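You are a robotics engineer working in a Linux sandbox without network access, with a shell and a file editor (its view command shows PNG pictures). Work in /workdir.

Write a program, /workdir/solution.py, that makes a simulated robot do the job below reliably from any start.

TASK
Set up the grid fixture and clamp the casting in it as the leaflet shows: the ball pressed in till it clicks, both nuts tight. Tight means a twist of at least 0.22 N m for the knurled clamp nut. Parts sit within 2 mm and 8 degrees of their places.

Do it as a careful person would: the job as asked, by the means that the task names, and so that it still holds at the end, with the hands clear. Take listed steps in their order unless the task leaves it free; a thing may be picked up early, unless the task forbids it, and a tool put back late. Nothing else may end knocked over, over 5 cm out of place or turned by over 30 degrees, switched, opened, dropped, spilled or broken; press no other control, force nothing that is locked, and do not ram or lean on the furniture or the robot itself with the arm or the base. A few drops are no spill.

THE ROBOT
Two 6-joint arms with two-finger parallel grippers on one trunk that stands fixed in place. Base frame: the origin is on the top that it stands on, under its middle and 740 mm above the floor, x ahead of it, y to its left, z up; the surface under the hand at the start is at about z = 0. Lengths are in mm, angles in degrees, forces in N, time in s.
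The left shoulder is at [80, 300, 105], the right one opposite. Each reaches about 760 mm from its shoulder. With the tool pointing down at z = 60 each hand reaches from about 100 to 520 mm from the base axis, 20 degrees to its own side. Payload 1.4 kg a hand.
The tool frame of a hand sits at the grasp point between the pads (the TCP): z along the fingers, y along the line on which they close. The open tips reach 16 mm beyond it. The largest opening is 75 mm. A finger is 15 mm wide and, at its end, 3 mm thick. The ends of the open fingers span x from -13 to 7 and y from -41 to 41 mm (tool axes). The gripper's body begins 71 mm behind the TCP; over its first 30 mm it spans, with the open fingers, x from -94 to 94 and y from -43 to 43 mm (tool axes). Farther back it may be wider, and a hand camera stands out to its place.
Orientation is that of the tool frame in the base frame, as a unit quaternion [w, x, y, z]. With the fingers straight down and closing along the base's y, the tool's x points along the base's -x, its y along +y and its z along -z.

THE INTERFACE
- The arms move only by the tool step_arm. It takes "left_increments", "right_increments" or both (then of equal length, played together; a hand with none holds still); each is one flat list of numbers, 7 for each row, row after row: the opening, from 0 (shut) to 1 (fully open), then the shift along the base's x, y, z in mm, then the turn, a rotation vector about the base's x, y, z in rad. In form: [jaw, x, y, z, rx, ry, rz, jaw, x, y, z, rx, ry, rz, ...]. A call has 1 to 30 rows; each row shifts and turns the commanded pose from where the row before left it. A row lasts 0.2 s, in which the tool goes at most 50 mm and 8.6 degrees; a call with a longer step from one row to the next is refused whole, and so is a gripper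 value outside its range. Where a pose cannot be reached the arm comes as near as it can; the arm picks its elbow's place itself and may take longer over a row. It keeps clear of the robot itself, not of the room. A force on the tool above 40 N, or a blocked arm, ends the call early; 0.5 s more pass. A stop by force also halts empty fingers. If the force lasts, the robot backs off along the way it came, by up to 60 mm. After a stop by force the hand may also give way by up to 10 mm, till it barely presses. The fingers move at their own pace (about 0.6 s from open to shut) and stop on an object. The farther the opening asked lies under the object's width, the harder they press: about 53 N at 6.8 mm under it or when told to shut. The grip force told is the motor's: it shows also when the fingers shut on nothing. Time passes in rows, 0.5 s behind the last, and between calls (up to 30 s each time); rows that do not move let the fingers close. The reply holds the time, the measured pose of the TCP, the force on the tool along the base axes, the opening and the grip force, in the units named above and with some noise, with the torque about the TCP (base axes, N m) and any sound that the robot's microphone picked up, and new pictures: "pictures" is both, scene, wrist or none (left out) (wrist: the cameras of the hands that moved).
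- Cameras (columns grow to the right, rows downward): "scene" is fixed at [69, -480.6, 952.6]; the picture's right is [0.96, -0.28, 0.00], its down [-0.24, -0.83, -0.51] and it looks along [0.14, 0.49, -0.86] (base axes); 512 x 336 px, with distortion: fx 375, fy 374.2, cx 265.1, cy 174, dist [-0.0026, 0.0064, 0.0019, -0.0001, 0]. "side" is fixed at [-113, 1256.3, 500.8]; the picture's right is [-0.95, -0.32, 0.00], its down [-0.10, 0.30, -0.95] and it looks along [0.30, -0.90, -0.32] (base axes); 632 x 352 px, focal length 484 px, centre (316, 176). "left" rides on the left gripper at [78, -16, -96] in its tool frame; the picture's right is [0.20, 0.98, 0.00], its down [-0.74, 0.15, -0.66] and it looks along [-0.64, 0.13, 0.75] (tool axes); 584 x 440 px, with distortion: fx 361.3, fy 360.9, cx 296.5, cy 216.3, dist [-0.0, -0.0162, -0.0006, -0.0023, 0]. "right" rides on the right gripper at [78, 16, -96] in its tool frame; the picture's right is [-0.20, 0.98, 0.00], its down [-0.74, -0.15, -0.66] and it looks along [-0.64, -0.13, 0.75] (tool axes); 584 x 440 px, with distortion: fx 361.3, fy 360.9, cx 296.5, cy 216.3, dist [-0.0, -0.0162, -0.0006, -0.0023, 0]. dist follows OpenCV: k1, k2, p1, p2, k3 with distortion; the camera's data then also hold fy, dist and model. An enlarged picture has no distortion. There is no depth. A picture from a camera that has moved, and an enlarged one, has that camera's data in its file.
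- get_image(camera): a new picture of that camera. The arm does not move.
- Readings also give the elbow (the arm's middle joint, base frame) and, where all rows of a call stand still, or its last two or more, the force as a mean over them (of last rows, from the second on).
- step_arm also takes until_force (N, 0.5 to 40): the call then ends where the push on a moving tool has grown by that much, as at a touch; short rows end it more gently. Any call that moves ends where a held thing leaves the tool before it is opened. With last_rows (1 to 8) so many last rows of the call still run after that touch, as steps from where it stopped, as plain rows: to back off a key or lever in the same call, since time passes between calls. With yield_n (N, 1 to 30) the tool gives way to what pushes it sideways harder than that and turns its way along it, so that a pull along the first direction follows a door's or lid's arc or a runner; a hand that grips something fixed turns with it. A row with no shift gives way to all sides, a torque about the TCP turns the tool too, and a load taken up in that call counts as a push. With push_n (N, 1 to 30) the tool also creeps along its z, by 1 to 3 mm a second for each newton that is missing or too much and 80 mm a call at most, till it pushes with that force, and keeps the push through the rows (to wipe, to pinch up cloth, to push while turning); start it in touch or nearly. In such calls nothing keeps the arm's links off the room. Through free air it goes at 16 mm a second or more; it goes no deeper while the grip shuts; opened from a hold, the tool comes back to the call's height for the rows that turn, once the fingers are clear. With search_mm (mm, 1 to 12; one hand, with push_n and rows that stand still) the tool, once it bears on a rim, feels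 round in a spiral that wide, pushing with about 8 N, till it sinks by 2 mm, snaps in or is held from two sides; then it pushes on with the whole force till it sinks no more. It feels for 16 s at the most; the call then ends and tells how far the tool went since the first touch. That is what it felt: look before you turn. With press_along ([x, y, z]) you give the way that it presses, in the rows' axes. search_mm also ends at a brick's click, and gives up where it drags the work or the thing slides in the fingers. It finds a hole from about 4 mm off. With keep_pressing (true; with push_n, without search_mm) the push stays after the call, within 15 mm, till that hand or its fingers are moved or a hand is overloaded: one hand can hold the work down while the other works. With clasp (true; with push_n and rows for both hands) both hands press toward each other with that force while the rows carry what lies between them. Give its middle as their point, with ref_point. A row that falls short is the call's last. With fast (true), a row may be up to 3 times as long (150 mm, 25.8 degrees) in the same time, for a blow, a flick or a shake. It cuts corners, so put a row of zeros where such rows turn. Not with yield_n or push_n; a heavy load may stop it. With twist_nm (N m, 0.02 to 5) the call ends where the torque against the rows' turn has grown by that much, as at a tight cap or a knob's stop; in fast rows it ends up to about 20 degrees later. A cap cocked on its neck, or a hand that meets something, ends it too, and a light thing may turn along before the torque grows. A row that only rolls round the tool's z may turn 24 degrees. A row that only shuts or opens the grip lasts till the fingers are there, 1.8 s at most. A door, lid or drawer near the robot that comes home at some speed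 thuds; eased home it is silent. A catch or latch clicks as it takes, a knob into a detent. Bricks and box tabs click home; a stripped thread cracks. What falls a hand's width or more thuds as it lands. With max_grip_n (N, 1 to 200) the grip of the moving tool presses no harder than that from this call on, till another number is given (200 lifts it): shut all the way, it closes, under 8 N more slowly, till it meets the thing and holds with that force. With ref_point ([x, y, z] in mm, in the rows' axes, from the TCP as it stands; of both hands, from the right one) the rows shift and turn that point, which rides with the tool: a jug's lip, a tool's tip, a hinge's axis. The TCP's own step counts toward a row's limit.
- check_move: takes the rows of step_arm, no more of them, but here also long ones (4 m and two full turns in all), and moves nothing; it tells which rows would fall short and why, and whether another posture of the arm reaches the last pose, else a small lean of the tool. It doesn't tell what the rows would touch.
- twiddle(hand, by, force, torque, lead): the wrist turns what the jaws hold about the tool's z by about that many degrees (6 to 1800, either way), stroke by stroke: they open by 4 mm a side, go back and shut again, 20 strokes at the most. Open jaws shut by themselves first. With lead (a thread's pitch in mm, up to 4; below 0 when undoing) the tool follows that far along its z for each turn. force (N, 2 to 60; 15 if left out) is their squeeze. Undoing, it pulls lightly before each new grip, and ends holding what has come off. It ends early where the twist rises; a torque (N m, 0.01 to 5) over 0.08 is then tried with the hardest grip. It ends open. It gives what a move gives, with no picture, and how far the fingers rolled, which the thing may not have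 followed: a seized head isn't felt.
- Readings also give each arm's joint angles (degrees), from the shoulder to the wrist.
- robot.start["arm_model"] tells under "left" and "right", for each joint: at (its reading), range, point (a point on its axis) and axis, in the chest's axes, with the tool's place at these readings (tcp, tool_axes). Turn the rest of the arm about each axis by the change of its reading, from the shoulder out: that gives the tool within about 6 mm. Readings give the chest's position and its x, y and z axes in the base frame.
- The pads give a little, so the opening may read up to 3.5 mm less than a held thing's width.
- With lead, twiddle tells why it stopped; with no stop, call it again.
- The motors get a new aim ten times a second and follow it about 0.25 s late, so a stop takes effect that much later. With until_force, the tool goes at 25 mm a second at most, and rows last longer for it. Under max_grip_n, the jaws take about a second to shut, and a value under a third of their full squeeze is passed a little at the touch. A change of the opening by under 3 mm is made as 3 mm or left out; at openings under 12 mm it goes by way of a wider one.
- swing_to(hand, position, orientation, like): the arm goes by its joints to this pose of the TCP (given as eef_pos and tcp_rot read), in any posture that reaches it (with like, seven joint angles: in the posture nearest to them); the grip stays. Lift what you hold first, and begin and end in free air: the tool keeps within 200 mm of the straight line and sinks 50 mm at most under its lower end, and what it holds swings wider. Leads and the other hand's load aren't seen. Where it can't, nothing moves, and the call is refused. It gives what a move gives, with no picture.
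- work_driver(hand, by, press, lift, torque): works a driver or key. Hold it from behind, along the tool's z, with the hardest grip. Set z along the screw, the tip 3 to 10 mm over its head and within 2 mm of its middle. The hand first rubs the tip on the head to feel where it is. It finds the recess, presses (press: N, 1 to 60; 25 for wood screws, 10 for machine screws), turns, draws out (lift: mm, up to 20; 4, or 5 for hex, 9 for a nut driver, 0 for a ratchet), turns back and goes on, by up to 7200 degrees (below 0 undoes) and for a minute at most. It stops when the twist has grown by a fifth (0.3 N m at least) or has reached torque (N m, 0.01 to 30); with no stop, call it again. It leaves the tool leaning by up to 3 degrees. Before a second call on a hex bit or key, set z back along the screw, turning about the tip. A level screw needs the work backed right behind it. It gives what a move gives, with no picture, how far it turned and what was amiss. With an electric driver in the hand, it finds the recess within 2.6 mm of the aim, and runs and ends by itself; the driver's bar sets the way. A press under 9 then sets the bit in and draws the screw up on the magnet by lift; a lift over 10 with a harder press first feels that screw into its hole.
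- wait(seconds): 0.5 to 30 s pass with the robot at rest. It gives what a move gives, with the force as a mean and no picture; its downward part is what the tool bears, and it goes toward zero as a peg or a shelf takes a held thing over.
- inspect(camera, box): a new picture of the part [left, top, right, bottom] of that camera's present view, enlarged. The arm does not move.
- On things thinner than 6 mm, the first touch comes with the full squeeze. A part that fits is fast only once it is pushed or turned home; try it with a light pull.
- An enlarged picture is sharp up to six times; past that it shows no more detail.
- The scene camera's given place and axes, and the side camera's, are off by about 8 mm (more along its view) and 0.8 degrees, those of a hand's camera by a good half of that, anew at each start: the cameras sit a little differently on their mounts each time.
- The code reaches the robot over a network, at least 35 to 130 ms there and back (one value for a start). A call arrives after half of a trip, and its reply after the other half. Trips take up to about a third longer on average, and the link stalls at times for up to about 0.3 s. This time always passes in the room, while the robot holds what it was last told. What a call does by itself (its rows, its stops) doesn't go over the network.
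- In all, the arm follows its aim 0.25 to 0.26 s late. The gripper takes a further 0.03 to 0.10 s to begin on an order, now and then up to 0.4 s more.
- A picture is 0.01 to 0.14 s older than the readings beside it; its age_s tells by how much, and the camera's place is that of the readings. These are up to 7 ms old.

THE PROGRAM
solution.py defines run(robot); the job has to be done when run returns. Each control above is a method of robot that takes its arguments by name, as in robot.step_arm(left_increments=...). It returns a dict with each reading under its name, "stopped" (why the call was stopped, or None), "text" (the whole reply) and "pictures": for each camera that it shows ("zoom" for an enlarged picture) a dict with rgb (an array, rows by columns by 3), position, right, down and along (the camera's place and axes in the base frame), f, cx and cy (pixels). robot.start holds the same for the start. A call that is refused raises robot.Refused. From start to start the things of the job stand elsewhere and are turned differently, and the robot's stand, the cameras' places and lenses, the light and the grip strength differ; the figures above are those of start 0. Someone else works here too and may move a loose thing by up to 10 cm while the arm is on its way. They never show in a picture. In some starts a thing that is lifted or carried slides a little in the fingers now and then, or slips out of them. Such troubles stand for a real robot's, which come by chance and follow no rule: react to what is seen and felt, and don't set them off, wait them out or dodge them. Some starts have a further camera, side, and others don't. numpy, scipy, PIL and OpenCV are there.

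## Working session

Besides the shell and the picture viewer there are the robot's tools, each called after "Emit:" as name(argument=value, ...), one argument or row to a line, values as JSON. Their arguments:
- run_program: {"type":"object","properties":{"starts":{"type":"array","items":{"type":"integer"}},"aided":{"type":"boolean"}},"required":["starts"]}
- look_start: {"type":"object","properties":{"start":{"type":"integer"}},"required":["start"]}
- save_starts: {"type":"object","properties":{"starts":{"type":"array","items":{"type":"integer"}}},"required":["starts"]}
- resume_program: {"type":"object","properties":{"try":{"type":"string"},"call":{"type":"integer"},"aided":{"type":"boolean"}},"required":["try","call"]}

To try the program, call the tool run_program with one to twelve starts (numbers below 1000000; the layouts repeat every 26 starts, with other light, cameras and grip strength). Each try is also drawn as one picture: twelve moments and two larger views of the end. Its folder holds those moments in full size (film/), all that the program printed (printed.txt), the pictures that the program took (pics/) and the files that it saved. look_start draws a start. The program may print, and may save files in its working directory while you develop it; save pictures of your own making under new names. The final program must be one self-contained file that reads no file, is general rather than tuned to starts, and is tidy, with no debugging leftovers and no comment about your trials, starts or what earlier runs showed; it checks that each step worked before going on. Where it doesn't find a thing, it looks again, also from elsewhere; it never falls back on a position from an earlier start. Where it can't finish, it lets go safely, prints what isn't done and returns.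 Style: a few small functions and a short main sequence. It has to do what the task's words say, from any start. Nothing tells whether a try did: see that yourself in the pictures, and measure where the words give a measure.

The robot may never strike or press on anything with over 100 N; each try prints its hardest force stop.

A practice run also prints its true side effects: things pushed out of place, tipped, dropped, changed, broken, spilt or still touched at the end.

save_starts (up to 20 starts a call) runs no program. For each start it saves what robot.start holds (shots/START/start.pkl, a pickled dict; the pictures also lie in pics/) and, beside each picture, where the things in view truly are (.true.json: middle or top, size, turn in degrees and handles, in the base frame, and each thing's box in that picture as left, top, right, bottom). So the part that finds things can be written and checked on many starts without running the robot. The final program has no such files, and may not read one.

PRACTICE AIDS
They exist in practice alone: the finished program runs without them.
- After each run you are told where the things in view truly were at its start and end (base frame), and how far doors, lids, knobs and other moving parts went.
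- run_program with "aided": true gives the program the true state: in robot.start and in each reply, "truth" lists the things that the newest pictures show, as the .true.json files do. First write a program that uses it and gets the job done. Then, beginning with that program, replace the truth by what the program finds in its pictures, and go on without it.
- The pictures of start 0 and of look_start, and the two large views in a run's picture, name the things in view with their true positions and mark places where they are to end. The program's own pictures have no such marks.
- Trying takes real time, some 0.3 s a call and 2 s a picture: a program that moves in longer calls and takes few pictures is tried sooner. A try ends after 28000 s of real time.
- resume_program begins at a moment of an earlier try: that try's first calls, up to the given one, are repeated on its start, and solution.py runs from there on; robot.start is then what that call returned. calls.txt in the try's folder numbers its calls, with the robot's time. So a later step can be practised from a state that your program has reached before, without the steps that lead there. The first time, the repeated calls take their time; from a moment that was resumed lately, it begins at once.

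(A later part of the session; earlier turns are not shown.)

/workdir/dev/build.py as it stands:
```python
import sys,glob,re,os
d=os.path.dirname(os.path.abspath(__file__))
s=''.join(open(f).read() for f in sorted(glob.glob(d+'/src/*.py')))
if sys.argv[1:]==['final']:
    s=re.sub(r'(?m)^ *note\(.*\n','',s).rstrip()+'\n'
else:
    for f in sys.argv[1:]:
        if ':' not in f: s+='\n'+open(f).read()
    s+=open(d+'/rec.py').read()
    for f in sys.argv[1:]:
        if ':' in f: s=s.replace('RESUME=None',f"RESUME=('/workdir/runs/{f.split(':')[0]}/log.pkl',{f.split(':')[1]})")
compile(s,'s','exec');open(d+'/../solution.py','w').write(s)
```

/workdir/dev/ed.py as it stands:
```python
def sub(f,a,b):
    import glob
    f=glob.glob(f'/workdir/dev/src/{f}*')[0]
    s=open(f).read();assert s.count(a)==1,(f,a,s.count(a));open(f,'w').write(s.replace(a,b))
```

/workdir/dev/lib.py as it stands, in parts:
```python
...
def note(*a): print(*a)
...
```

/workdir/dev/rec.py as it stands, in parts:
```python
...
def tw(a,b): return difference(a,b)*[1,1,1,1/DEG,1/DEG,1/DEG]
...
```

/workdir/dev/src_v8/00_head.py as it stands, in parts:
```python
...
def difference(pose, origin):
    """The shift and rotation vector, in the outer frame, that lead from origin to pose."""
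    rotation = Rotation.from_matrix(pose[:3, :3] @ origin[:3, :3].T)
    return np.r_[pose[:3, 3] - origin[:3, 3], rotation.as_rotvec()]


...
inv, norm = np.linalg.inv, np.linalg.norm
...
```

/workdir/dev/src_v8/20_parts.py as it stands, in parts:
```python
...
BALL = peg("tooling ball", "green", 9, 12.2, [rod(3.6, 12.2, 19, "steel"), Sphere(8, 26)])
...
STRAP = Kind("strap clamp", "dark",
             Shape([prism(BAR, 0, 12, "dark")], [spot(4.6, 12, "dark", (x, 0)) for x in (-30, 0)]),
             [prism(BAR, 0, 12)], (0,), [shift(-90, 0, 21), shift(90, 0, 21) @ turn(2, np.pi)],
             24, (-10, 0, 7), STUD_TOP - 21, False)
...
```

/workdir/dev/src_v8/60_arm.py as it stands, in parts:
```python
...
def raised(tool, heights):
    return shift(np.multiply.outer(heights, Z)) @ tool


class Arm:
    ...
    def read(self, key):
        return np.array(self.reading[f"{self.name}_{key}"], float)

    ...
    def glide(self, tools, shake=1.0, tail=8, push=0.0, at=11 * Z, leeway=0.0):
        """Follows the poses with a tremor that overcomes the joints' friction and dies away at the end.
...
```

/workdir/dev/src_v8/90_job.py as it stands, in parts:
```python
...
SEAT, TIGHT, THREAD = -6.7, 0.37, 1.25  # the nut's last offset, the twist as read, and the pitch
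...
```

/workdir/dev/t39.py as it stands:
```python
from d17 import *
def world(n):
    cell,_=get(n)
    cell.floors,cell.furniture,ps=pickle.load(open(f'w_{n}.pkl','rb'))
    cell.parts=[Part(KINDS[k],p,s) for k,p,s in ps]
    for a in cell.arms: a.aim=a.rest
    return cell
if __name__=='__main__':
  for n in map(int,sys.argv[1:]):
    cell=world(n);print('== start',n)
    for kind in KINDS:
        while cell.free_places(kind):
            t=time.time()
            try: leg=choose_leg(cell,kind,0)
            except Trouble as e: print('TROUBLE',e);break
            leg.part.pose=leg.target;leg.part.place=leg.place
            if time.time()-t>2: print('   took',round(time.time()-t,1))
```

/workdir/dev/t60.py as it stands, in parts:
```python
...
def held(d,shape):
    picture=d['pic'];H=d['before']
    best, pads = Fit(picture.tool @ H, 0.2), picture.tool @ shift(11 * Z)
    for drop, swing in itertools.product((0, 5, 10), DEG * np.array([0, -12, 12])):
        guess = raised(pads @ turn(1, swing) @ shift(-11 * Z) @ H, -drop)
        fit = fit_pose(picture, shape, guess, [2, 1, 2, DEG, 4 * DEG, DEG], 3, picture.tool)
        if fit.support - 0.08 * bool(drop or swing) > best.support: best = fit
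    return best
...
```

```bash
cd /workdir/dev; cat exp/j2.py; python3 - <<'E'
from ed import sub
sub('85','''    miss = difference(arm.tool, tool)
    return miss[2] < 4.5 + 2 * (arm.part.kind is BALL) and norm(miss[:2]) < 5
''','''    miss = difference(arm.tool, tool)
    home = miss[2] < 4.5 + 2 * (arm.part.kind is BALL) and norm(miss[:2]) < 5
    if home and arm.part.kind is STRAP:  # it may hang on the thread just short of its seat
        push = np.interp(range(14), [0, 5, 9, 13], [0, 10, 10, 0])
        arm.glide(raised(tool, [-2] * 14), 1.0, 1, push, arm.held[:3, 3])
        note("  pushed", tw(arm.tool, tool), arm.read("wrist_force"))
    return home
''')
sub('90','''        if firm >= 3 and offset[2] - SEAT < 0.8:''','''        if firm >= 3 and offset[2] - SEAT < min(0.27 * firm, 1.8):''')
E
grep -n "seated clamp nut\|firm" /workdir/runs/033*start64/notes.txt | tail -40 | cut -c1-170
```

```text
_ins=insert
class Done(BaseException): pass
def views(cell,strap,arm,qs,tag):
    for q in qs:
        arm.opening=OPEN;cell.go(arm,q);arm.play(np.array([q]*3))
        plate=sight_plate(cell,arm);p=arm.close_up(strap)
        f=fit_pose(p,STRAP.shape.bare(),plate@strap.place,[1,1,2,2*DEG,2*DEG,2*DEG],2)
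        note('VIEW',tag,round(f.support,2),f.count,tw(inv(plate@strap.place)@f.pose,np.eye(4)))
_peck=peck
def peck(arm,tool,entry):
    r=_peck(arm,tool,entry)
    if REC.n==477:
        for F in PUSH:
            push=np.interp(range(14),[0,5,9,13],[0,F,F,0])
            arm.glide(raised(tool,[-2]*14),1.0,1,push,arm.held[:3,3]);note('PUSH',F,tw(arm.tool,tool),arm.read('wrist_force'))
    return r
PUSH=[10]
_adv=advance
def advance(cell,kind,whim):
    if REC.n<478: return _adv(cell,kind,whim)
    try:
        strap=[p for p in cell.parts if p.kind is STRAP and p.place is STRAP.places[0]][0]
        arm=cell.arms[1];cell.park(cell.arms[0])
        q,sl=cell.viewpoints(arm,strap.body,190)
        cam=(true_tool(arm.side,arm.errors,q)@true_mount(arm.side,arm.errors))[:,:3,3]-strap.body
        qs=[q[np.argmax(unit(cam)@d+0.5*sl-0.05*np.abs(q[:,5]))] for d in ([-1,0,0],[0,1,0],[-.7,.7,0])]
        views(cell,strap,arm,qs,'after')
    except Trouble as t: note('TROUBLE',t)
    finally: raise Done
_r0=run
def run(robot):
    try:_r0(robot)
    except Done: pass
1068:[1970 0]   seated clamp nut 0.85 240 [ 0.42  0.5  -5.39  0.29  0.42  0.09] [0.85 0.21 0.31 0.16]
1069:[1972 3305]     firm 1 0.44 [-0.89 -1.25  1.26 -0.08  0.1   3.03] 30.8
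1071:[1976 0]   seated clamp nut 0.85 235 [ 0.45  0.49 -5.36  0.26  0.36  0.09] [0.85 0.2  0.33 0.16]
1072:[1978 3312]     firm 1 0.42 [-1.15 -0.48  1.2  -0.29  0.1   2.77] 30.8
1074:[1982 0]   seated clamp nut 0.86 241 [ 0.33  0.41 -5.47  0.27  0.56  0.09] [0.86 0.23 0.34 0.16]
1075:[1984 3320]     firm 1 0.42 [-1.21 -0.72  1.01 -0.21  0.18  3.11] 30.8
1077:[1988 0]   seated clamp nut 0.87 247 [ 0.34  0.42 -5.49  0.16  0.5   0.09] [0.87 0.18 0.29 0.16]
1078:[1990 3327]     firm 1 0.45 [-1.07 -0.2  -1.47 -0.03  0.15  3.06] 30.8
1080:[1994 0]   seated clamp nut 0.86 244 [ 0.33  0.4  -5.52  0.17  0.35  0.09] [0.86 0.23 0.32 0.15]
1081:[1996 3334]     firm 1 0.43 [-0.44 -0.67 -1.23 -0.13  0.14  2.74] 30.8
1083:[2000 0]   seated clamp nut 0.87 247 [ 0.34  0.37 -5.51  0.19  0.39  0.09] [0.87 0.19 0.3  0.17]
1084:[2002 3341]     firm 1 0.44 [-1.5  -0.26 -0.43 -0.06  0.1   3.24] 30.8
1086:[2006 0]   seated clamp nut 0.87 246 [ 0.26  0.39 -5.57  0.23  0.48  0.1 ] [0.87 0.19 0.33 0.16]
1087:[2008 3348]     firm 1 0.46 [-1.7   0.02  0.29 -0.17 -0.06  3.05] 30.8
1089:[2012 0]   seated clamp nut 0.85 243 [ 0.34  0.43 -5.51  0.29  0.45  0.1 ] [0.85 0.22 0.32 0.18]
1090:[2014 3356]     firm 1 0.38 [-0.82 -0.87  0.99 -0.12 -0.02  3.08] 30.8
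1092:[2018 0]   seated clamp nut 0.86 246 [ 0.35  0.41 -5.49  0.26  0.41  0.1 ] [0.86 0.19 0.31 0.15]
1093:[2020 3363]     firm 1 0.42 [ 0.19 -1.89 -0.43 -0.16 -0.01  2.88] 30.8
1095:[2024 0]   seated clamp nut 0.86 245 [ 0.41  0.46 -5.41  0.23  0.25  0.1 ] [0.86 0.2  0.32 0.17]
1096:[2026 3370]     firm 1 0.46 [-1.11 -0.17  0.18  0.09  0.23  3.09] 30.8
1098:[2030 0]   seated clamp nut 0.85 242 [ 0.41  0.45 -5.44  0.24  0.37  0.1 ] [0.85 0.18 0.3  0.17]
1099:[2032 3377]     firm 1 0.39 [-1.38 -0.33 -0.76 -0.13  0.03  2.95] 30.8
1101:[2036 0]   seated clamp nut 0.86 245 [ 0.37  0.45 -5.44  0.17  0.33  0.1 ] [0.86 0.21 0.3  0.13]
1102:[2038 3384]     firm 1 0.42 [-0.99 -0.51  0.29 -0.15  0.11  3.23] 30.8
1104:[2042 0]   seated clamp nut 0.85 241 [ 0.37  0.42 -5.46  0.14  0.37  0.1 ] [0.85 0.19 0.32 0.18]
1105:[2044 3392]     firm 1 0.41 [-0.82 -0.59  0.07 -0.21  0.21  2.87] 30.8
1107:[2048 0]   seated clamp nut 0.84 238 [ 0.36  0.4  -5.5   0.18  0.45  0.1 ] [0.84 0.21 0.31 0.15]
1108:[2050 3399]     firm 1 0.44 [-1.42 -0.35 -0.28 -0.31 -0.02  3.24] 30.8
1110:[2054 0]   seated clamp nut 0.87 250 [ 0.35  0.43 -5.49  0.21  0.4   0.11] [0.87 0.21 0.33 0.14]
1111:[2056 3406]     firm 1 0.4 [-0.83 -0.8  -0.11 -0.11 -0.01  3.25] 30.8
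1113:[2060 0]   seated clamp nut 0.86 245 [ 0.44  0.45 -5.43  0.17  0.3   0.11] [0.86 0.2  0.31 0.18]
1114:[2062 3413]     firm 1 0.39 [ 0.   -0.68  0.53 -0.   -0.11  2.83] 30.8
1116:[2066 0]   seated clamp nut 0.84 241 [ 0.4   0.51 -5.46  0.29  0.35  0.11] [0.84 0.19 0.29 0.13]
1117:[2068 3420]     firm 1 0.41 [-1.4   0.64 -0.67 -0.16  0.08  3.27] 30.8
1119:[2072 0]   seated clamp nut 0.84 236 [ 0.36  0.42 -5.51  0.11  0.47  0.11] [0.84 0.17 0.29 0.16]
1120:[2074 3428]     firm 1 0.44 [-0.76 -1.31 -1.24 -0.36  0.18  3.21] 30.8
1122:[2078 0]   seated clamp nut 0.85 242 [ 0.39  0.43 -5.42  0.16  0.34  0.11] [0.85 0.18 0.31 0.15]
1126:[2086 0]   seated clamp nut 0.81 216 [ 0.39  0.15 -4.95  0.57 -0.07  0.11] [0.81 0.82 0.22 0.22]
1130:[2091 0]   seated clamp nut 0.85 234 [ 0.42  0.5  -5.19  0.71  0.43  0.11] [0.85 0.84 0.22 0.14]
1135:[2102 0]   seated clamp nut 0.8 208 [ 0.14 -0.28 -4.99  0.54  0.38  0.11] [0.8  0.83 0.2  0.2 ]
```

```bash
cd /workdir/dev; cat t43.py | head -40; export OMP_NUM_THREADS=1 OPENBLAS_NUM_THREADS=1; python3 build.py; (python3 t43.py 1 5 7 8 11 > o1.txt 2>&1 &) ; python3 t43.py 12 13 14 16 17 > o2.txt 2>&1; sleep 20; cat o1.txt o2.txt | cut -c1-150 | tail -60
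```

```text
from t39 import *
lib.Cell.admits=lambda *a:True
for n in map(int,sys.argv[1:]):
    cell=world(n);o=[]
    cell.furniture[1]=PLATE.solids[1].moved(cell.plate);lib.note=lambda *a:None
    for kind in KINDS:
        while cell.free_places(kind):
            try: leg=choose_leg(cell,kind,0)
            except Trouble as e: o.append('TROUBLE');break
            o.append(f"{kind.name.split()[-1]}:{leg.arm.name[0]}{leg.cost:.0f}"+('>' if leg.place is None else ''))
            leg.part.pose=leg.target;leg.part.place=leg.place
            if kind is NUT:
                a,g=best_stroke(cell,leg.part);o.append(f"[{a.name[0]}{len(g)}/{np.arccos(-g[0,2,2])/DEG:.0f}]")
    print(n,*o,flush=True)
1 pad:l18 pad:l19 pad:l60> pad:r31 pin:l18 pin:l19 post:l19 post:l23 ball:l222> ball:r29 casting:r20 clamp:r21 clamp:r63 nut:r17 [r40/0] nut:r34 [l41/
5 pad:l18 pad:l19 pad:l99> pad:r35 pin:r18 pin:l19 post:l19 post:l24 ball:l69> ball:r29 casting:r19 clamp:r20 clamp:r24 nut:r17 [r40/0] nut:r18 [l41/5
7 pad:l19 pad:l19 pad:r29 pin:r19 pin:r51 post:l19 post:r22 ball:r57> ball:r29 casting:r19 clamp:r20 clamp:r28 nut:r18 [r40/0] nut:r42 [l33/10]
12 pad:r18 pad:r19 pad:l20 pin:r19 pin:r19 post:r19 post:l46> post:r19 ball:l120> ball:l38 casting:r20 clamp:r20 clamp:r23 nut:r17 [r40/0] nut:r17 [r4
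13 pad:l18 pad:l19 pad:l20 pin:l18 pin:l21 post:l19 post:l35 ball:l35 casting:l19 clamp:l19 clamp:l40 nut:r18 [l32/10] nut:l20 [l40/0]
14 pad:r18 pad:l19 pad:r52 pin:r20 pin:l20 post:r19 post:r19 ball:l66> ball:r34 casting:r20 clamp:r21 TROUBLE nut:r19 [r36/5] nut:r23 [r27/20]
16 pad:r18 pad:r19 pad:r21 pin:r19 pin:r22 post:r21 post:l21 ball:r32 casting:r22 clamp:r23 clamp:r49 nut:r18 [r30/15] nut:r19 [r26/25]
17 pad:r19 pad:r19 pad:r23 pin:r18 pin:r23 post:r18 post:r21 ball:r51 casting:r20 clamp:r21 clamp:r51> clamp:r20 nut:r17 [r41/0] nut:r17 [r40/0]
```

```bash
cd /workdir/dev; export OMP_NUM_THREADS=1 OPENBLAS_NUM_THREADS=1; cat o1.txt o2.txt > o_before.txt; python3 - <<'E'
from ed import sub
sub('80','+ 2 * np.maximum(20 - to_robot, 0)','+ 3 * np.maximum(20 - to_robot, 0)')
E
python3 build.py; (python3 t43.py 1 5 7 8 11 > o1.txt 2>&1 &) ; python3 t43.py 12 13 14 16 17 > o2.txt 2>&1; sleep 60; cat o_before.txt; echo; cat o1.txt o2.txt
```

```text
1 pad:l18 pad:l19 pad:l60> pad:r31 pin:l18 pin:l19 post:l19 post:l23 ball:l222> ball:r29 casting:r20 clamp:r21 clamp:r63 nut:r17 [r40/0] nut:r34 [l41/5]
5 pad:l18 pad:l19 pad:l99> pad:r35 pin:r18 pin:l19 post:l19 post:l24 ball:l69> ball:r29 casting:r19 clamp:r20 clamp:r24 nut:r17 [r40/0] nut:r18 [l41/5]
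7 pad:l19 pad:l19 pad:r29 pin:r19 pin:r51 post:l19 post:r22 ball:r57> ball:r29 casting:r19 clamp:r20 clamp:r28 nut:r18 [r40/0] nut:r42 [l33/10]
12 pad:r18 pad:r19 pad:l20 pin:r19 pin:r19 post:r19 post:l46> post:r19 ball:l120> ball:l38 casting:r20 clamp:r20 clamp:r23 nut:r17 [r40/0] nut:r17 [r41/5]
13 pad:l18 pad:l19 pad:l20 pin:l18 pin:l21 post:l19 post:l35 ball:l35 casting:l19 clamp:l19 clamp:l40 nut:r18 [l32/10] nut:l20 [l40/0]
14 pad:r18 pad:l19 pad:r52 pin:r20 pin:l20 post:r19 post:r19 ball:l66> ball:r34 casting:r20 clamp:r21 TROUBLE nut:r19 [r36/5] nut:r23 [r27/20]
16 pad:r18 pad:r19 pad:r21 pin:r19 pin:r22 post:r21 post:l21 ball:r32 casting:r22 clamp:r23 clamp:r49 nut:r18 [r30/15] nut:r19 [r26/25]
17 pad:r19 pad:r19 pad:r23 pin:r18 pin:r23 post:r18 post:r21 ball:r51 casting:r20 clamp:r21 clamp:r51> clamp:r20 nut:r17 [r41/0] nut:r17 [r40/0]

1 pad:l18 pad:l19 pad:l60> pad:r31 pin:l18 pin:l19 post:l19 post:l23 ball:l222> ball:r29 casting:r20 clamp:r21 clamp:r79 nut:r17 [r40/0] nut:r41 [l41/5]
5 pad:l18 pad:l19 pad:l99> pad:r35 pin:r18 pin:l19 post:l19 post:l24 ball:l69> ball:r29 casting:r19 clamp:r20 clamp:r24 nut:r17 [r40/0] nut:r18 [l41/5]
7 pad:l19 pad:l19 pad:r29 pin:r19 pin:r54 post:l19 post:r22 ball:r57> ball:r29 casting:r19 clamp:r20 clamp:r28 nut:r18 [r40/0] nut:r51 [l33/10]
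8 pad:r18 pad:l19 pad:r21 pin:l20 pin:r23 post:r19 post:l22 ball:l69> ball:r34 casting:r26 clamp:r22 clamp:r52 nut:r18 [r38/5] nut:r23 [r24/15]
11 pad:r18 pad:l19 pad:l115> pad:l59> pad:r31 pin:r18 pin:l19 post:l19 post:r23 ball:l57> ball:r18 casting:r20 clamp:r21 clamp:r22 nut:r17 [r40/0] nut:r18 [r27/10]
12 pad:r18 pad:r19 pad:l20 pin:r19 pin:r19 post:r19 post:l46> post:r19 ball:l122> ball:l40 casting:r20 clamp:r20 clamp:r23 nut:r17 [r40/0] nut:r17 [r41/5]
13 pad:l18 pad:l19 pad:l20 pin:l18 pin:l21 post:l19 post:l35 ball:l35 casting:l19 clamp:l19 clamp:l40 nut:r18 [l32/10] nut:l20 [l40/0]
14 pad:r18 pad:l19 pad:r59 pin:r20 pin:l20 post:r19 post:r19 ball:l66> ball:r34 casting:r20 clamp:r21 TROUBLE nut:r19 [r36/5] nut:r23 [r27/20]
16 pad:r18 pad:r19 pad:r21 pin:r19 pin:r22 post:r21 post:l21 ball:r32 casting:r22 clamp:r23 clamp:r49 nut:r18 [r30/15] nut:r19 [r26/25]
17 pad:r19 pad:r19 pad:r23 pin:r18 pin:r23 post:r18 post:r21 ball:r51 casting:r20 clamp:r21 clamp:r51> clamp:r20 nut:r17 [r41/0] nut:r17 [r40/0]
```

Emit:
run_program(
  starts=[64,52,54,56,57,58,60,61,63,65,67,68],
)

```text
start 64: the program ran to its end; ended at 1828 s after 778 calls; force stops 0; side effects: none; picture: runs/036_start64/film.png
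truly, at the start (base frame, mm): yellow rest pad middle [428.0, 147.0, 14.0], turned 31.0 degrees; yellow rest pad middle [177.0, -89.0, 14.0], turned 174.0 degrees; yellow rest pad middle [209.0, 49.0, 14.0], turned 28.0 degrees; blue locating pin middle [211.0, -188.0, 21.0], turned -17.0 degrees; blue locating pin middle [468.0, 18.0, 21.0], turned -49.0 degrees; red heel post middle [204.0, -147.0, 22.0], turned 52.0 degrees; red heel post middle [437.0, 247.0, 22.0], turned 9.0 degrees; bearing cover casting middle [420.0, -398.0, 13.0], turned 150.0 degrees; black strap clamp middle [257.0, -445.0, 6.0], turned -169.0 degrees; black strap clamp middle [381.0, -574.0, 6.0], turned 8.0 degrees; green tooling ball middle [330.0, 30.0, 9.0], turned 175.0 degrees; knurled clamp nut middle [112.0, -492.0, 10.0], turned 115.0 degrees; knurled clamp nut middle [278.0, -339.0, 10.0], turned 108.0 degrees; locator block middle [330.0, 160.0, 9.0], turned -90.0 degrees; fixture leaflet middle [636.0, -79.0, 133.0], turned -102.0 degrees
truly, at the end (base frame, mm): yellow rest pad middle [350.0, -75.0, 22.0], turned -41.0 degrees; yellow rest pad middle [320.0, -135.0, 22.0], turned 151.0 degrees; yellow rest pad middle [350.0, -195.0, 22.0], turned 16.0 degrees; blue locating pin middle [380.0, -165.0, 29.0], turned 70.0 degrees; blue locating pin middle [380.0, -105.0, 29.0], turned -52.0 degrees; red heel post middle [350.0, -15.0, 30.0], turned 80.0 degrees; red heel post middle [350.0, -255.0, 30.0], turned 161.0 degrees; bearing cover casting middle [350.0, -135.0, 49.0], turned -90.0 degrees; black strap clamp middle [350.0, -42.0, 49.0], turned -89.0 degrees; black strap clamp middle [349.0, -229.0, 49.0], turned 90.0 degrees; green tooling ball middle [290.0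, -225.0, 32.0], turned -162.0 degrees; knurled clamp nut middle [350.0, -45.0, 65.0], turned -167.0 degrees; knurled clamp nut middle [350.0, -225.0, 65.0], turned 94.0 degrees; washer board middle [275.0, 867.0, 8.0], turned -90.0 degrees
The fixture is set up and the casting is clamped.
calls 778 real 2164 cpu 209

start 52: the program ran to its end; ended at 1378 s after 1276 calls; force stops 0; side effects: none; picture: runs/036_start52/film.png
truly, at the start (base frame, mm): yellow rest pad middle [415.0, 449.0, 14.0], turned -64.0 degrees; yellow rest pad middle [190.0, 254.0, 14.0], turned -18.0 degrees; yellow rest pad middle [154.0, 162.0, 14.0], turned 31.0 degrees; blue locating pin middle [473.0, 181.0, 21.0], turned 113.0 degrees; blue locating pin middle [255.0, 358.0, 21.0], turned 153.0 degrees; red heel post middle [428.0, 298.0, 22.0], turned -160.0 degrees; red heel post middle [166.0, 434.0, 22.0], turned -19.0 degrees; bearing cover casting middle [490.0, -173.0, 13.0], turned 104.0 degrees; black strap clamp middle [194.0, -298.0, 6.0], turned -164.0 degrees; black strap clamp middle [189.0, -10.0, 6.0], turned 139.0 degrees; green tooling ball middle [514.0, 18.0, 9.0], turned 165.0 degrees; knurled clamp nut middle [359.0, -123.0, 10.0], turned 37.0 degrees; knurled clamp nut middle [482.0, -339.0, 10.0], turned -157.0 degrees; locator block middle [330.0, 360.0, 9.0], turned -90.0 degrees; fixture leaflet middle [662.0, 151.0, 133.0], turned -89.0 degrees
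truly, at the end (base frame, mm): yellow rest pad middle [320.0, 65.0, 22.0], turned -123.0 degrees; yellow rest pad middle [350.0, 5.0, 22.0], turned 24.0 degrees; yellow rest pad middle [350.0, 125.0, 22.0], turned 1.0 degrees; blue locating pin middle [380.0, 35.0, 29.0], turned 94.0 degrees; blue locating pin middle [380.0, 95.0, 29.0], turned 124.0 degrees; red heel post middle [350.0, -55.0, 30.0], turned 111.0 degrees; red heel post middle [350.0, 185.0, 30.0], turned -8.0 degrees; bearing cover casting middle [522.0, -118.0, 13.0], turned 101.0 degrees; black strap clamp middle [194.0, -298.0, 6.0], turned -164.0 degrees; black strap clamp middle [189.0, -10.0, 6.0], turned 139.0 degrees; green tooling ball middle [290.0, -25.0, 32.0], turned -121.0 degrees; knurled clamp nut middle [359.0, -123.0, 10.0], turned 37.0 degrees; knurled clamp nut middle [482.0, -339.0, 10.0], turned -157.0 degrees; locator block middle [330.0, 360.0, 9.0], turned -90.0 degrees
Stopped: the right hand has no free way. Not done: casting, strap clamp, clamp nut
calls 1276 real 1882 cpu 177

start 54: the program ran to its end; ended at 1941 s after 828 calls; force stops 0; side effects: none; picture: runs/036_start54/film.png
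truly, at the start (base frame, mm): yellow rest pad middle [447.0, 238.0, 14.0], turned -125.0 degrees; yellow rest pad middle [221.0, -8.0, 14.0], turned 1.0 degrees; yellow rest pad middle [464.0, 90.0, 14.0], turned 46.0 degrees; blue locating pin middle [509.0, -129.0, 21.0], turned -5.0 degrees; blue locating pin middle [354.0, 326.0, 21.0], turned -152.0 degrees; red heel post middle [466.0, 3.0, 22.0], turned -124.0 degrees; red heel post middle [173.0, 236.0, 22.0], turned -24.0 degrees; bearing cover casting middle [153.0, -198.0, 13.0], turned 91.0 degrees; black strap clamp middle [145.0, -421.0, 6.0], turned 176.0 degrees; black strap clamp middle [497.0, -252.0, 6.0], turned -98.0 degrees; green tooling ball middle [519.0, -25.0, 9.0], turned -127.0 degrees; knurled clamp nut middle [527.0, -470.0, 10.0], turned -111.0 degrees; knurled clamp nut middle [277.0, -368.0, 10.0], turned -65.0 degrees; locator block middle [330.0, 160.0, 9.0], turned -90.0 degrees; fixture leaflet middle [663.0, -63.0, 133.0], turned -91.0 degrees
truly, at the end (base frame, mm): yellow rest pad middle [350.0, -75.0, 22.0], turned 155.0 degrees; yellow rest pad middle [320.0, -135.0, 22.0], turned -39.0 degrees; yellow rest pad middle [350.0, -195.0, 22.0], turned 6.0 degrees; blue locating pin middle [380.0, -165.0, 29.0], turned -6.0 degrees; blue locating pin middle [380.0, -105.0, 29.0], turned 146.0 degrees; red heel post middle [350.0, -255.0, 30.0], turned -103.0 degrees; red heel post middle [350.0, -15.0, 30.0], turned 27.0 degrees; bearing cover casting middle [350.0, -135.0, 49.0], turned -91.0 degrees; black strap clamp middle [350.0, -41.0, 49.0], turned -89.0 degrees; black strap clamp middle [349.0, -229.0, 49.0], turned 90.0 degrees; green tooling ball middle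 [290.0, -225.0, 32.0], turned -64.0 degrees; knurled clamp nut middle [350.0, -45.0, 65.0], turned -87.0 degrees; knurled clamp nut middle [350.0, -225.0, 65.0], turned -77.0 degrees; planet gear middle [365.0, 802.0, 12.0], turned -90.0 degrees; washer board middle [275.0, 867.0, 8.0], turned -90.0 degrees
The fixture is set up and the casting is clamped.
calls 828 real 2192 cpu 167

start 56: the program ran to its end; ended at 1656 s after 707 calls; force stops 0; side effects: none; picture: runs/036_start56/film.png
truly, at the start (base frame, mm): yellow rest pad middle [240.0, -219.0, 14.0], turned 71.0 degrees; yellow rest pad middle [509.0, -11.0, 14.0], turned 167.0 degrees; yellow rest pad middle [503.0, -191.0, 14.0], turned 158.0 degrees; blue locating pin middle [118.0, -120.0, 21.0], turned -120.0 degrees; blue locating pin middle [460.0, 5.0, 21.0], turned 173.0 degrees; red heel post middle [211.0, 32.0, 22.0], turned -167.0 degrees; red heel post middle [226.0, -57.0, 22.0], turned 9.0 degrees; bearing cover casting middle [397.0, -483.0, 13.0], turned 154.0 degrees; black strap clamp middle [156.0, -417.0, 6.0], turned -61.0 degrees; black strap clamp middle [187.0, -607.0, 6.0], turned -73.0 degrees; green tooling ball middle [226.0, -361.0, 9.0], turned 91.0 degrees; knurled clamp nut middle [256.0, -486.0, 10.0], turned -108.0 degrees; knurled clamp nut middle [365.0, -693.0, 10.0], turned 144.0 degrees; locator block middle [330.0, 60.0, 9.0], turned -90.0 degrees; fixture leaflet middle [676.0, -228.0, 133.0], turned -90.0 degrees; planet gear middle [365.0, 702.0, 12.0], turned -90.0 degrees
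truly, at the end (base frame, mm): yellow rest pad middle [350.0, -295.0, 22.0], turned 141.0 degrees; yellow rest pad middle [350.0, -175.0, 22.0], turned -114.0 degrees; yellow rest pad middle [320.0, -235.0, 22.0], turned 158.0 degrees; blue locating pin middle [380.0, -265.0, 29.0], turned 169.0 degrees; red heel post middle [350.0, -355.0, 30.0], turned 72.0 degrees; red heel post middle [350.0, -115.0, 30.0], turned 29.0 degrees; bearing cover casting middle [350.0, -235.0, 49.0], turned -90.0 degrees; black strap clamp middle [351.0, -141.0, 49.0], turned -90.0 degrees; black strap clamp middle [350.0, -329.0, 49.0], turned 90.0 degrees; green tooling ball middle [290.0, -325.0, 32.0], turned -96.0 degrees; knurled clamp nut middle [350.0, -325.0, 65.0], turned -106.0 degrees; knurled clamp nut middle [350.0, -145.0, 65.0], turned -172.0 degrees; planet gear middle [365.0, 702.0, 12.0], turned -90.0 degrees; washer board middle [275.0, 767.0, 8.0], turned -90.0 degrees; planet gear middle [365.0, 777.0, 12.0], turned -90.0 degrees
The fixture is set up and the casting is clamped.
calls 707 real 1932 cpu 152

start 57: the program ran to its end; ended at 1873 s after 786 calls; force stops 0; side effects: none; picture: runs/036_start57/film.png
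truly, at the start (base frame, mm): yellow rest pad middle [463.0, 328.0, 14.0], turned -111.0 degrees; yellow rest pad middle [260.0, 368.0, 14.0], turned -136.0 degrees; yellow rest pad middle [231.0, 169.0, 14.0], turned -97.0 degrees; blue locating pin middle [290.0, 153.0, 21.0], turned 146.0 degrees; blue locating pin middle [209.0, 86.0, 21.0], turned -6.0 degrees; red heel post middle [441.0, 182.0, 22.0], turned -159.0 degrees; red heel post middle [298.0, 423.0, 22.0], turned 173.0 degrees; bearing cover casting middle [453.0, -356.0, 13.0], turned -67.0 degrees; black strap clamp middle [244.0, -339.0, 6.0], turned 38.0 degrees; black strap clamp middle [136.0, -33.0, 6.0], turned -51.0 degrees; green tooling ball middle [507.0, 26.0, 9.0], turned 65.0 degrees; knurled clamp nut middle [99.0, -129.0, 10.0], turned 128.0 degrees; knurled clamp nut middle [179.0, -421.0, 10.0], turned 36.0 degrees; locator block middle [349.0, 284.0, 9.0], turned -95.0 degrees; fixture leaflet middle [656.0, -37.0, 133.0], turned -93.0 degrees
truly, at the end (base frame, mm): yellow rest pad middle [350.0, 25.0, 22.0], turned 178.0 degrees; yellow rest pad middle [350.0, -95.0, 22.0], turned 42.0 degrees; yellow rest pad middle [320.0, -35.0, 22.0], turned -108.0 degrees; blue locating pin middle [380.0, -65.0, 29.0], turned 136.0 degrees; blue locating pin middle [380.0, -5.0, 29.0], turned -37.0 degrees; red heel post middle [350.0, -155.0, 30.0], turned 129.0 degrees; red heel post middle [350.0, 85.0, 30.0], turned -149.0 degrees; bearing cover casting middle [350.0, -35.0, 49.0], turned -90.0 degrees; black strap clamp middle [350.0, -128.0, 49.0], turned 90.0 degrees; black strap clamp middle [351.0, 59.0, 49.0], turned -90.0 degrees; green tooling ball middle [290.0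, -125.0, 32.0], turned 170.0 degrees; knurled clamp nut middle [350.0, -125.0, 65.0], turned 64.0 degrees; knurled clamp nut middle [350.0, 55.0, 65.0], turned 138.0 degrees; locator block middle [349.0, 284.0, 9.0], turned -95.0 degrees
The fixture is set up and the casting is clamped.
calls 786 real 2138 cpu 186

start 58: the program ran to its end; ended at 1834 s after 816 calls; force stops 0; side effects: none; picture: runs/036_start58/film.png
truly, at the start (base frame, mm): yellow rest pad middle [115.0, 25.0, 14.0], turned 105.0 degrees; yellow rest pad middle [210.0, 81.0, 14.0], turned 104.0 degrees; yellow rest pad middle [205.0, -70.0, 14.0], turned 7.0 degrees; blue locating pin middle [146.0, 80.0, 21.0], turned 37.0 degrees; blue locating pin middle [426.0, 121.0, 21.0], turned 119.0 degrees; red heel post middle [462.0, -11.0, 22.0], turned -168.0 degrees; red heel post middle [221.0, 238.0, 22.0], turned -98.0 degrees; bearing cover casting middle [197.0, -370.0, 13.0], turned -105.0 degrees; black strap clamp middle [106.0, -495.0, 6.0], turned -175.0 degrees; black strap clamp middle [209.0, -203.0, 6.0], turned -43.0 degrees; green tooling ball middle [330.0, 48.0, 9.0], turned 96.0 degrees; knurled clamp nut middle [404.0, -348.0, 10.0], turned 114.0 degrees; knurled clamp nut middle [387.0, -565.0, 10.0], turned 5.0 degrees; locator block middle [330.0, 160.0, 9.0], turned -90.0 degrees; fixture leaflet middle [622.0, -118.0, 133.0], turned -85.0 degrees
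truly, at the end (base frame, mm): yellow rest pad middle [350.0, -75.0, 22.0], turned -16.0 degrees; yellow rest pad middle [350.0, -195.0, 22.0], turned 102.0 degrees; blue locating pin middle [380.0, -165.0, 29.0], turned -25.0 degrees; blue locating pin middle [380.0, -105.0, 29.0], turned 98.0 degrees; red heel post middle [350.0, -255.0, 30.0], turned 79.0 degrees; red heel post middle [350.0, -15.0, 30.0], turned -18.0 degrees; bearing cover casting middle [350.0, -136.0, 49.0], turned -90.0 degrees; black strap clamp middle [350.0, -229.0, 49.0], turned 90.0 degrees; black strap clamp middle [350.0, -41.0, 49.0], turned -89.0 degrees; green tooling ball middle [290.0, -225.0, 32.0], turned 102.0 degrees; knurled clamp nut middle [350.0, -225.0, 65.0], turned 91.0 degrees; knurled clamp nut middle [350.0, -45.0, 65.0], turned 42.0 degrees; planet gear middle [365.0, 802.0, 12.0], turned -90.0 degrees
The fixture is set up and the casting is clamped.
calls 816 real 2168 cpu 183

start 60: the program ran to its end; ended at 690 s after 347 calls; force stops 0; side effects: none; picture: runs/036_start60/film.png
truly, at the start (base frame, mm): yellow rest pad middle [398.0, 94.0, 14.0], turned -166.0 degrees; yellow rest pad middle [264.0, 100.0, 14.0], turned 110.0 degrees; yellow rest pad middle [248.0, -133.0, 14.0], turned 88.0 degrees; blue locating pin middle [41.0, -98.0, 21.0], turned -10.0 degrees; blue locating pin middle [383.0, 177.0, 21.0], turned 78.0 degrees; red heel post middle [227.0, 250.0, 22.0], turned -120.0 degrees; red heel post middle [302.0, 123.0, 22.0], turned -133.0 degrees; bearing cover casting middle [509.0, -496.0, 13.0], turned 164.0 degrees; black strap clamp middle [602.0, -342.0, 6.0], turned 87.0 degrees; black strap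 clamp middle [398.0, -346.0, 6.0], turned -1.0 degrees; green tooling ball middle [520.0, -37.0, 9.0], turned -68.0 degrees; knurled clamp nut middle [300.0, -285.0, 10.0], turned 61.0 degrees; knurled clamp nut middle [568.0, -112.0, 10.0], turned -40.0 degrees; locator block middle [191.0, 64.0, 9.0], turned -45.0 degrees; fixture leaflet middle [694.0, -7.0, 133.0], turned -49.0 degrees
truly, at the end (base frame, mm): yellow rest pad middle [371.0, -88.0, 22.0], turned 179.0 degrees; yellow rest pad middle [456.0, -173.0, 22.0], turned 13.0 degrees; yellow rest pad middle [393.0, -152.0, 22.0], turned 72.0 degrees; blue locating pin middle [27.0, -105.0, 9.0], turned -77.0 degrees; blue locating pin middle [414.0, -89.0, 29.0], turned 73.0 degrees; red heel post middle [227.0, 250.0, 22.0], turned -120.0 degrees; red heel post middle [302.0, 123.0, 22.0], turned -133.0 degrees; bearing cover casting middle [509.0, -496.0, 13.0], turned 164.0 degrees; black strap clamp middle [602.0, -342.0, 6.0], turned 87.0 degrees; black strap clamp middle [398.0, -346.0, 6.0], turned -1.0 degrees; green tooling ball middle [520.0, -37.0, 9.0], turned -68.0 degrees; knurled clamp nut middle [300.0, -285.0, 10.0], turned 61.0 degrees; knurled clamp nut middle [568.0, -112.0, 10.0], turned -40.0 degrees
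Stopped: the right hand has no free way. Not done: locating pin, heel post, tooling ball, casting, strap clamp, clamp nut
calls 347 real 1109 cpu 200

start 61: the program ran to its end; ended at 1796 s after 766 calls; force stops 0; side effects: none; picture: runs/036_start61/film.png
truly, at the start (base frame, mm): yellow rest pad middle [150.0, 188.0, 14.0], turned -152.0 degrees; yellow rest pad middle [247.0, 261.0, 14.0], turned -22.0 degrees; yellow rest pad middle [534.0, 288.0, 14.0], turned -131.0 degrees; blue locating pin middle [93.0, 138.0, 21.0], turned 50.0 degrees; blue locating pin middle [411.0, 252.0, 21.0], turned 127.0 degrees; red heel post middle [523.0, 138.0, 22.0], turned 69.0 degrees; red heel post middle [232.0, -30.0, 22.0], turned 30.0 degrees; bearing cover casting middle [388.0, -197.0, 13.0], turned 72.0 degrees; black strap clamp middle [434.0, -333.0, 6.0], turned -171.0 degrees; black strap clamp middle [173.0, 51.0, 6.0], turned 99.0 degrees; green tooling ball middle [456.0, 49.0, 9.0], turned 16.0 degrees; knurled clamp nut middle [125.0, -65.0, 10.0], turned 91.0 degrees; knurled clamp nut middle [519.0, -176.0, 10.0], turned -41.0 degrees; locator block middle [330.0, 360.0, 9.0], turned -90.0 degrees; fixture leaflet middle [669.0, -2.0, 133.0], turned -93.0 degrees
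truly, at the end (base frame, mm): yellow rest pad middle [350.0, 125.0, 22.0], turned 146.0 degrees; yellow rest pad middle [320.0, 65.0, 22.0], turned -64.0 degrees; yellow rest pad middle [350.0, 5.0, 22.0], turned 178.0 degrees; blue locating pin middle [380.0, 95.0, 29.0], turned 68.0 degrees; blue locating pin middle [380.0, 35.0, 29.0], turned 96.0 degrees; red heel post middle [350.0, -55.0, 30.0], turned -3.0 degrees; red heel post middle [350.0, 185.0, 30.0], turned 179.0 degrees; bearing cover casting middle [350.0, 65.0, 49.0], turned -90.0 degrees; black strap clamp middle [350.0, 158.0, 49.0], turned -90.0 degrees; black strap clamp middle [350.0, -28.0, 49.0], turned 90.0 degrees; green tooling ball middle [290.0, -25.0, 32.0], turned -105.0 degrees; knurled clamp nut middle [350.0, 155.0, 65.0], turned 111.0 degrees; knurled clamp nut middle [350.0, -25.0, 65.0], turned -100.0 degrees; locator block middle [330.0, 360.0, 9.0], turned -90.0 degrees
The fixture is set up and the casting is clamped.
calls 766 real 2099 cpu 167

start 63: the program ran to its end; ended at 2171 s after 891 calls; force stops 0; side effects: none; picture: runs/036_start63/film.png
truly, at the start (base frame, mm): yellow rest pad middle [493.0, 54.0, 14.0], turned -49.0 degrees; yellow rest pad middle [216.0, -123.0, 14.0], turned 137.0 degrees; blue locating pin middle [426.0, 231.0, 21.0], turned -156.0 degrees; blue locating pin middle [191.0, 37.0, 21.0], turned -135.0 degrees; red heel post middle [116.0, 147.0, 22.0], turned 31.0 degrees; red heel post middle [457.0, 123.0, 22.0], turned 140.0 degrees; bearing cover casting middle [415.0, -347.0, 13.0], turned 71.0 degrees; black strap clamp middle [294.0, -361.0, 6.0], turned -67.0 degrees; black strap clamp middle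 [251.0, -474.0, 6.0], turned 125.0 degrees; green tooling ball middle [134.0, 14.0, 9.0], turned 66.0 degrees; knurled clamp nut middle [341.0, -500.0, 10.0], turned 70.0 degrees; knurled clamp nut middle [503.0, -469.0, 10.0], turned 117.0 degrees; locator block middle [330.0, 210.0, 9.0], turned -90.0 degrees; fixture leaflet middle [656.0, -40.0, 133.0], turned -82.0 degrees
truly, at the end (base frame, mm): yellow rest pad middle [350.0, -145.0, 22.0], turned 78.0 degrees; yellow rest pad middle [320.0, -85.0, 22.0], turned 126.0 degrees; blue locating pin middle [380.0, -55.0, 29.0], turned 164.0 degrees; red heel post middle [350.0, 35.0, 30.0], turned 161.0 degrees; red heel post middle [350.0, -205.0, 30.0], turned 139.0 degrees; bearing cover casting middle [350.0, -85.0, 49.0], turned -90.0 degrees; black strap clamp middle [349.0, -179.0, 49.0], turned 90.0 degrees; black strap clamp middle [350.0, 8.0, 49.0], turned -90.0 degrees; green tooling ball middle [290.0, -175.0, 32.0], turned -38.0 degrees; knurled clamp nut middle [350.0, -175.0, 65.0], turned 85.0 degrees; knurled clamp nut middle [350.0, 5.0, 65.0], turned 153.0 degrees; locator block middle [330.0, 210.0, 9.0], turned -90.0 degrees
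The fixture is set up and the casting is clamped.
calls 891 real 2732 cpu 446

start 65: the program ran to its end; ended at 1769 s after 780 calls; force stops 0; side effects: none; picture: runs/036_start65/film.png
truly, at the start (base frame, mm): yellow rest pad middle [212.0, 583.0, 14.0], turned 131.0 degrees; yellow rest pad middle [169.0, 219.0, 14.0], turned -115.0 degrees; yellow rest pad middle [479.0, 468.0, 14.0], turned 125.0 degrees; blue locating pin middle [567.0, 512.0, 21.0], turned 6.0 degrees; blue locating pin middle [236.0, 411.0, 21.0], turned 99.0 degrees; red heel post middle [501.0, 268.0, 22.0], turned 54.0 degrees; red heel post middle [441.0, 225.0, 22.0], turned 70.0 degrees; bearing cover casting middle [152.0, 101.0, 13.0], turned 150.0 degrees; black strap clamp middle [497.0, 151.0, 6.0], turned 49.0 degrees; black strap clamp middle [178.0, -48.0, 6.0], turned 31.0 degrees; green tooling ball middle [467.0, 386.0, 9.0], turned -83.0 degrees; knurled clamp nut middle [290.0, -185.0, 10.0], turned -63.0 degrees; knurled clamp nut middle [430.0, -115.0, 10.0], turned 136.0 degrees; locator block middle [330.0, 460.0, 9.0], turned -90.0 degrees
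truly, at the end (base frame, mm): yellow rest pad middle [320.0, 165.0, 22.0], turned 40.0 degrees; yellow rest pad middle [350.0, 225.0, 22.0], turned -177.0 degrees; yellow rest pad middle [350.0, 105.0, 22.0], turned 54.0 degrees; blue locating pin middle [380.0, 135.0, 29.0], turned -64.0 degrees; blue locating pin middle [380.0, 195.0, 29.0], turned 47.0 degrees; red heel post middle [350.0, 45.0, 30.0], turned -28.0 degrees; red heel post middle [350.0, 285.0, 30.0], turned 129.0 degrees; bearing cover casting middle [350.0, 165.0, 49.0], turned -91.0 degrees; black strap clamp middle [349.0, 72.0, 49.0], turned 90.0 degrees; black strap clamp middle [350.0, 259.0, 49.0], turned -89.0 degrees; green tooling ball middle [290.0, 75.0, 32.0], turned -128.0 degrees; knurled clamp nut middle [350.0, 75.0, 65.0], turned -80.0 degrees; knurled clamp nut middle [350.0, 255.0, 65.0], turned 136.0 degrees; locator block middle [330.0, 460.0, 9.0], turned -90.0 degrees
The fixture is set up and the casting is clamped.
calls 780 real 1907 cpu 139

start 67: the program ran to its end; ended at 1940 s after 822 calls; force stops 0; side effects: none; picture: runs/036_start67/film.png
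truly, at the start (base frame, mm): yellow rest pad middle [464.0, 449.0, 14.0], turned -11.0 degrees; yellow rest pad middle [65.0, 95.0, 14.0], turned 147.0 degrees; yellow rest pad middle [346.0, 193.0, 14.0], turned -175.0 degrees; blue locating pin middle [148.0, 159.0, 21.0], turned -126.0 degrees; blue locating pin middle [188.0, 153.0, 21.0], turned 150.0 degrees; red heel post middle [527.0, 162.0, 22.0], turned -58.0 degrees; red heel post middle [487.0, 210.0, 22.0], turned -140.0 degrees; bearing cover casting middle [508.0, -298.0, 13.0], turned -160.0 degrees; black strap clamp middle [203.0, -108.0, 6.0], turned -49.0 degrees; black strap clamp middle [515.0, 74.0, 6.0], turned 138.0 degrees; green tooling ball middle [225.0, 62.0, 9.0], turned 11.0 degrees; knurled clamp nut middle [281.0, -227.0, 10.0], turned 34.0 degrees; knurled clamp nut middle [267.0, -291.0, 10.0], turned 49.0 degrees; locator block middle [330.0, 310.0, 9.0], turned -90.0 degrees; fixture leaflet middle [674.0, 16.0, 133.0], turned -88.0 degrees
truly, at the end (base frame, mm): yellow rest pad middle [320.0, 15.0, 22.0], turned -82.0 degrees; yellow rest pad middle [350.0, -45.0, 22.0], turned -103.0 degrees; yellow rest pad middle [350.0, 75.0, 22.0], turned -155.0 degrees; blue locating pin middle [380.0, -15.0, 29.0], turned -147.0 degrees; blue locating pin middle [380.0, 45.0, 29.0], turned 148.0 degrees; red heel post middle [350.0, -105.0, 30.0], turned -128.0 degrees; red heel post middle [350.0, 135.0, 30.0], turned -54.0 degrees; bearing cover casting middle [350.0, 14.0, 49.0], turned -90.0 degrees; black strap clamp middle [351.0, 109.0, 49.0], turned -90.0 degrees; black strap clamp middle [349.0, -78.0, 49.0], turned 90.0 degrees; green tooling ball middle [290.0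, -75.0, 32.0], turned -60.0 degrees; knurled clamp nut middle [350.0, 105.0, 65.0], turned 26.0 degrees; knurled clamp nut middle [350.0, -75.0, 65.0], turned 53.0 degrees; locator block middle [330.0, 310.0, 9.0], turned -90.0 degrees
The fixture is set up and the casting is clamped.
calls 822 real 2200 cpu 180

start 68: the program ran to its end; ended at 1797 s after 834 calls; force stops 0; side effects: none; picture: runs/036_start68/film.png
truly, at the start (base frame, mm): yellow rest pad middle [246.0, -192.0, 14.0], turned -107.0 degrees; yellow rest pad middle [399.0, 40.0, 14.0], turned -18.0 degrees; yellow rest pad middle [398.0, -314.0, 14.0], turned -118.0 degrees; blue locating pin middle [331.0, 89.0, 21.0], turned -88.0 degrees; blue locating pin middle [71.0, -84.0, 21.0], turned 74.0 degrees; red heel post middle [418.0, 86.0, 22.0], turned -118.0 degrees; red heel post middle [262.0, 168.0, 22.0], turned -133.0 degrees; bearing cover casting middle [608.0, -284.0, 13.0], turned -53.0 degrees; black strap clamp middle [397.0, -432.0, 6.0], turned -136.0 degrees; black strap clamp middle [640.0, -480.0, 6.0], turned -57.0 degrees; green tooling ball middle [545.0, -60.0, 9.0], turned 156.0 degrees; knurled clamp nut middle [481.0, -319.0, 10.0], turned -44.0 degrees; knurled clamp nut middle [531.0, -448.0, 10.0], turned -152.0 degrees; locator block middle [191.0, 64.0, 9.0], turned -45.0 degrees; fixture leaflet middle [675.0, 17.0, 133.0], turned -47.0 degrees
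truly, at the end (base frame, mm): yellow rest pad middle [371.0, -88.0, 22.0], turned -160.0 degrees; yellow rest pad middle [456.0, -173.0, 22.0], turned -111.0 degrees; yellow rest pad middle [392.0, -152.0, 22.0], turned -91.0 degrees; blue locating pin middle [414.0, -88.0, 29.0], turned -111.0 degrees; blue locating pin middle [456.0, -131.0, 29.0], turned -56.0 degrees; red heel post middle [329.0, -46.0, 30.0], turned -131.0 degrees; red heel post middle [498.0, -216.0, 30.0], turned 114.0 degrees; bearing cover casting middle [413.0, -131.0, 49.0], turned -46.0 degrees; black strap clamp middle [480.0, -197.0, 49.0], turned 135.0 degrees; black strap clamp middle [348.0, -65.0, 49.0], turned -45.0 degrees; green tooling ball middle [435.0, -237.0, 32.0], turned -104.0 degrees; knurled clamp nut middle [350.0, -67.0, 65.0], turned -12.0 degrees; knurled clamp nut middle [477.0, -194.0, 65.0], turned -171.0 degrees
The fixture is set up and the casting is clamped.
calls 834 real 2043 cpu 149
```

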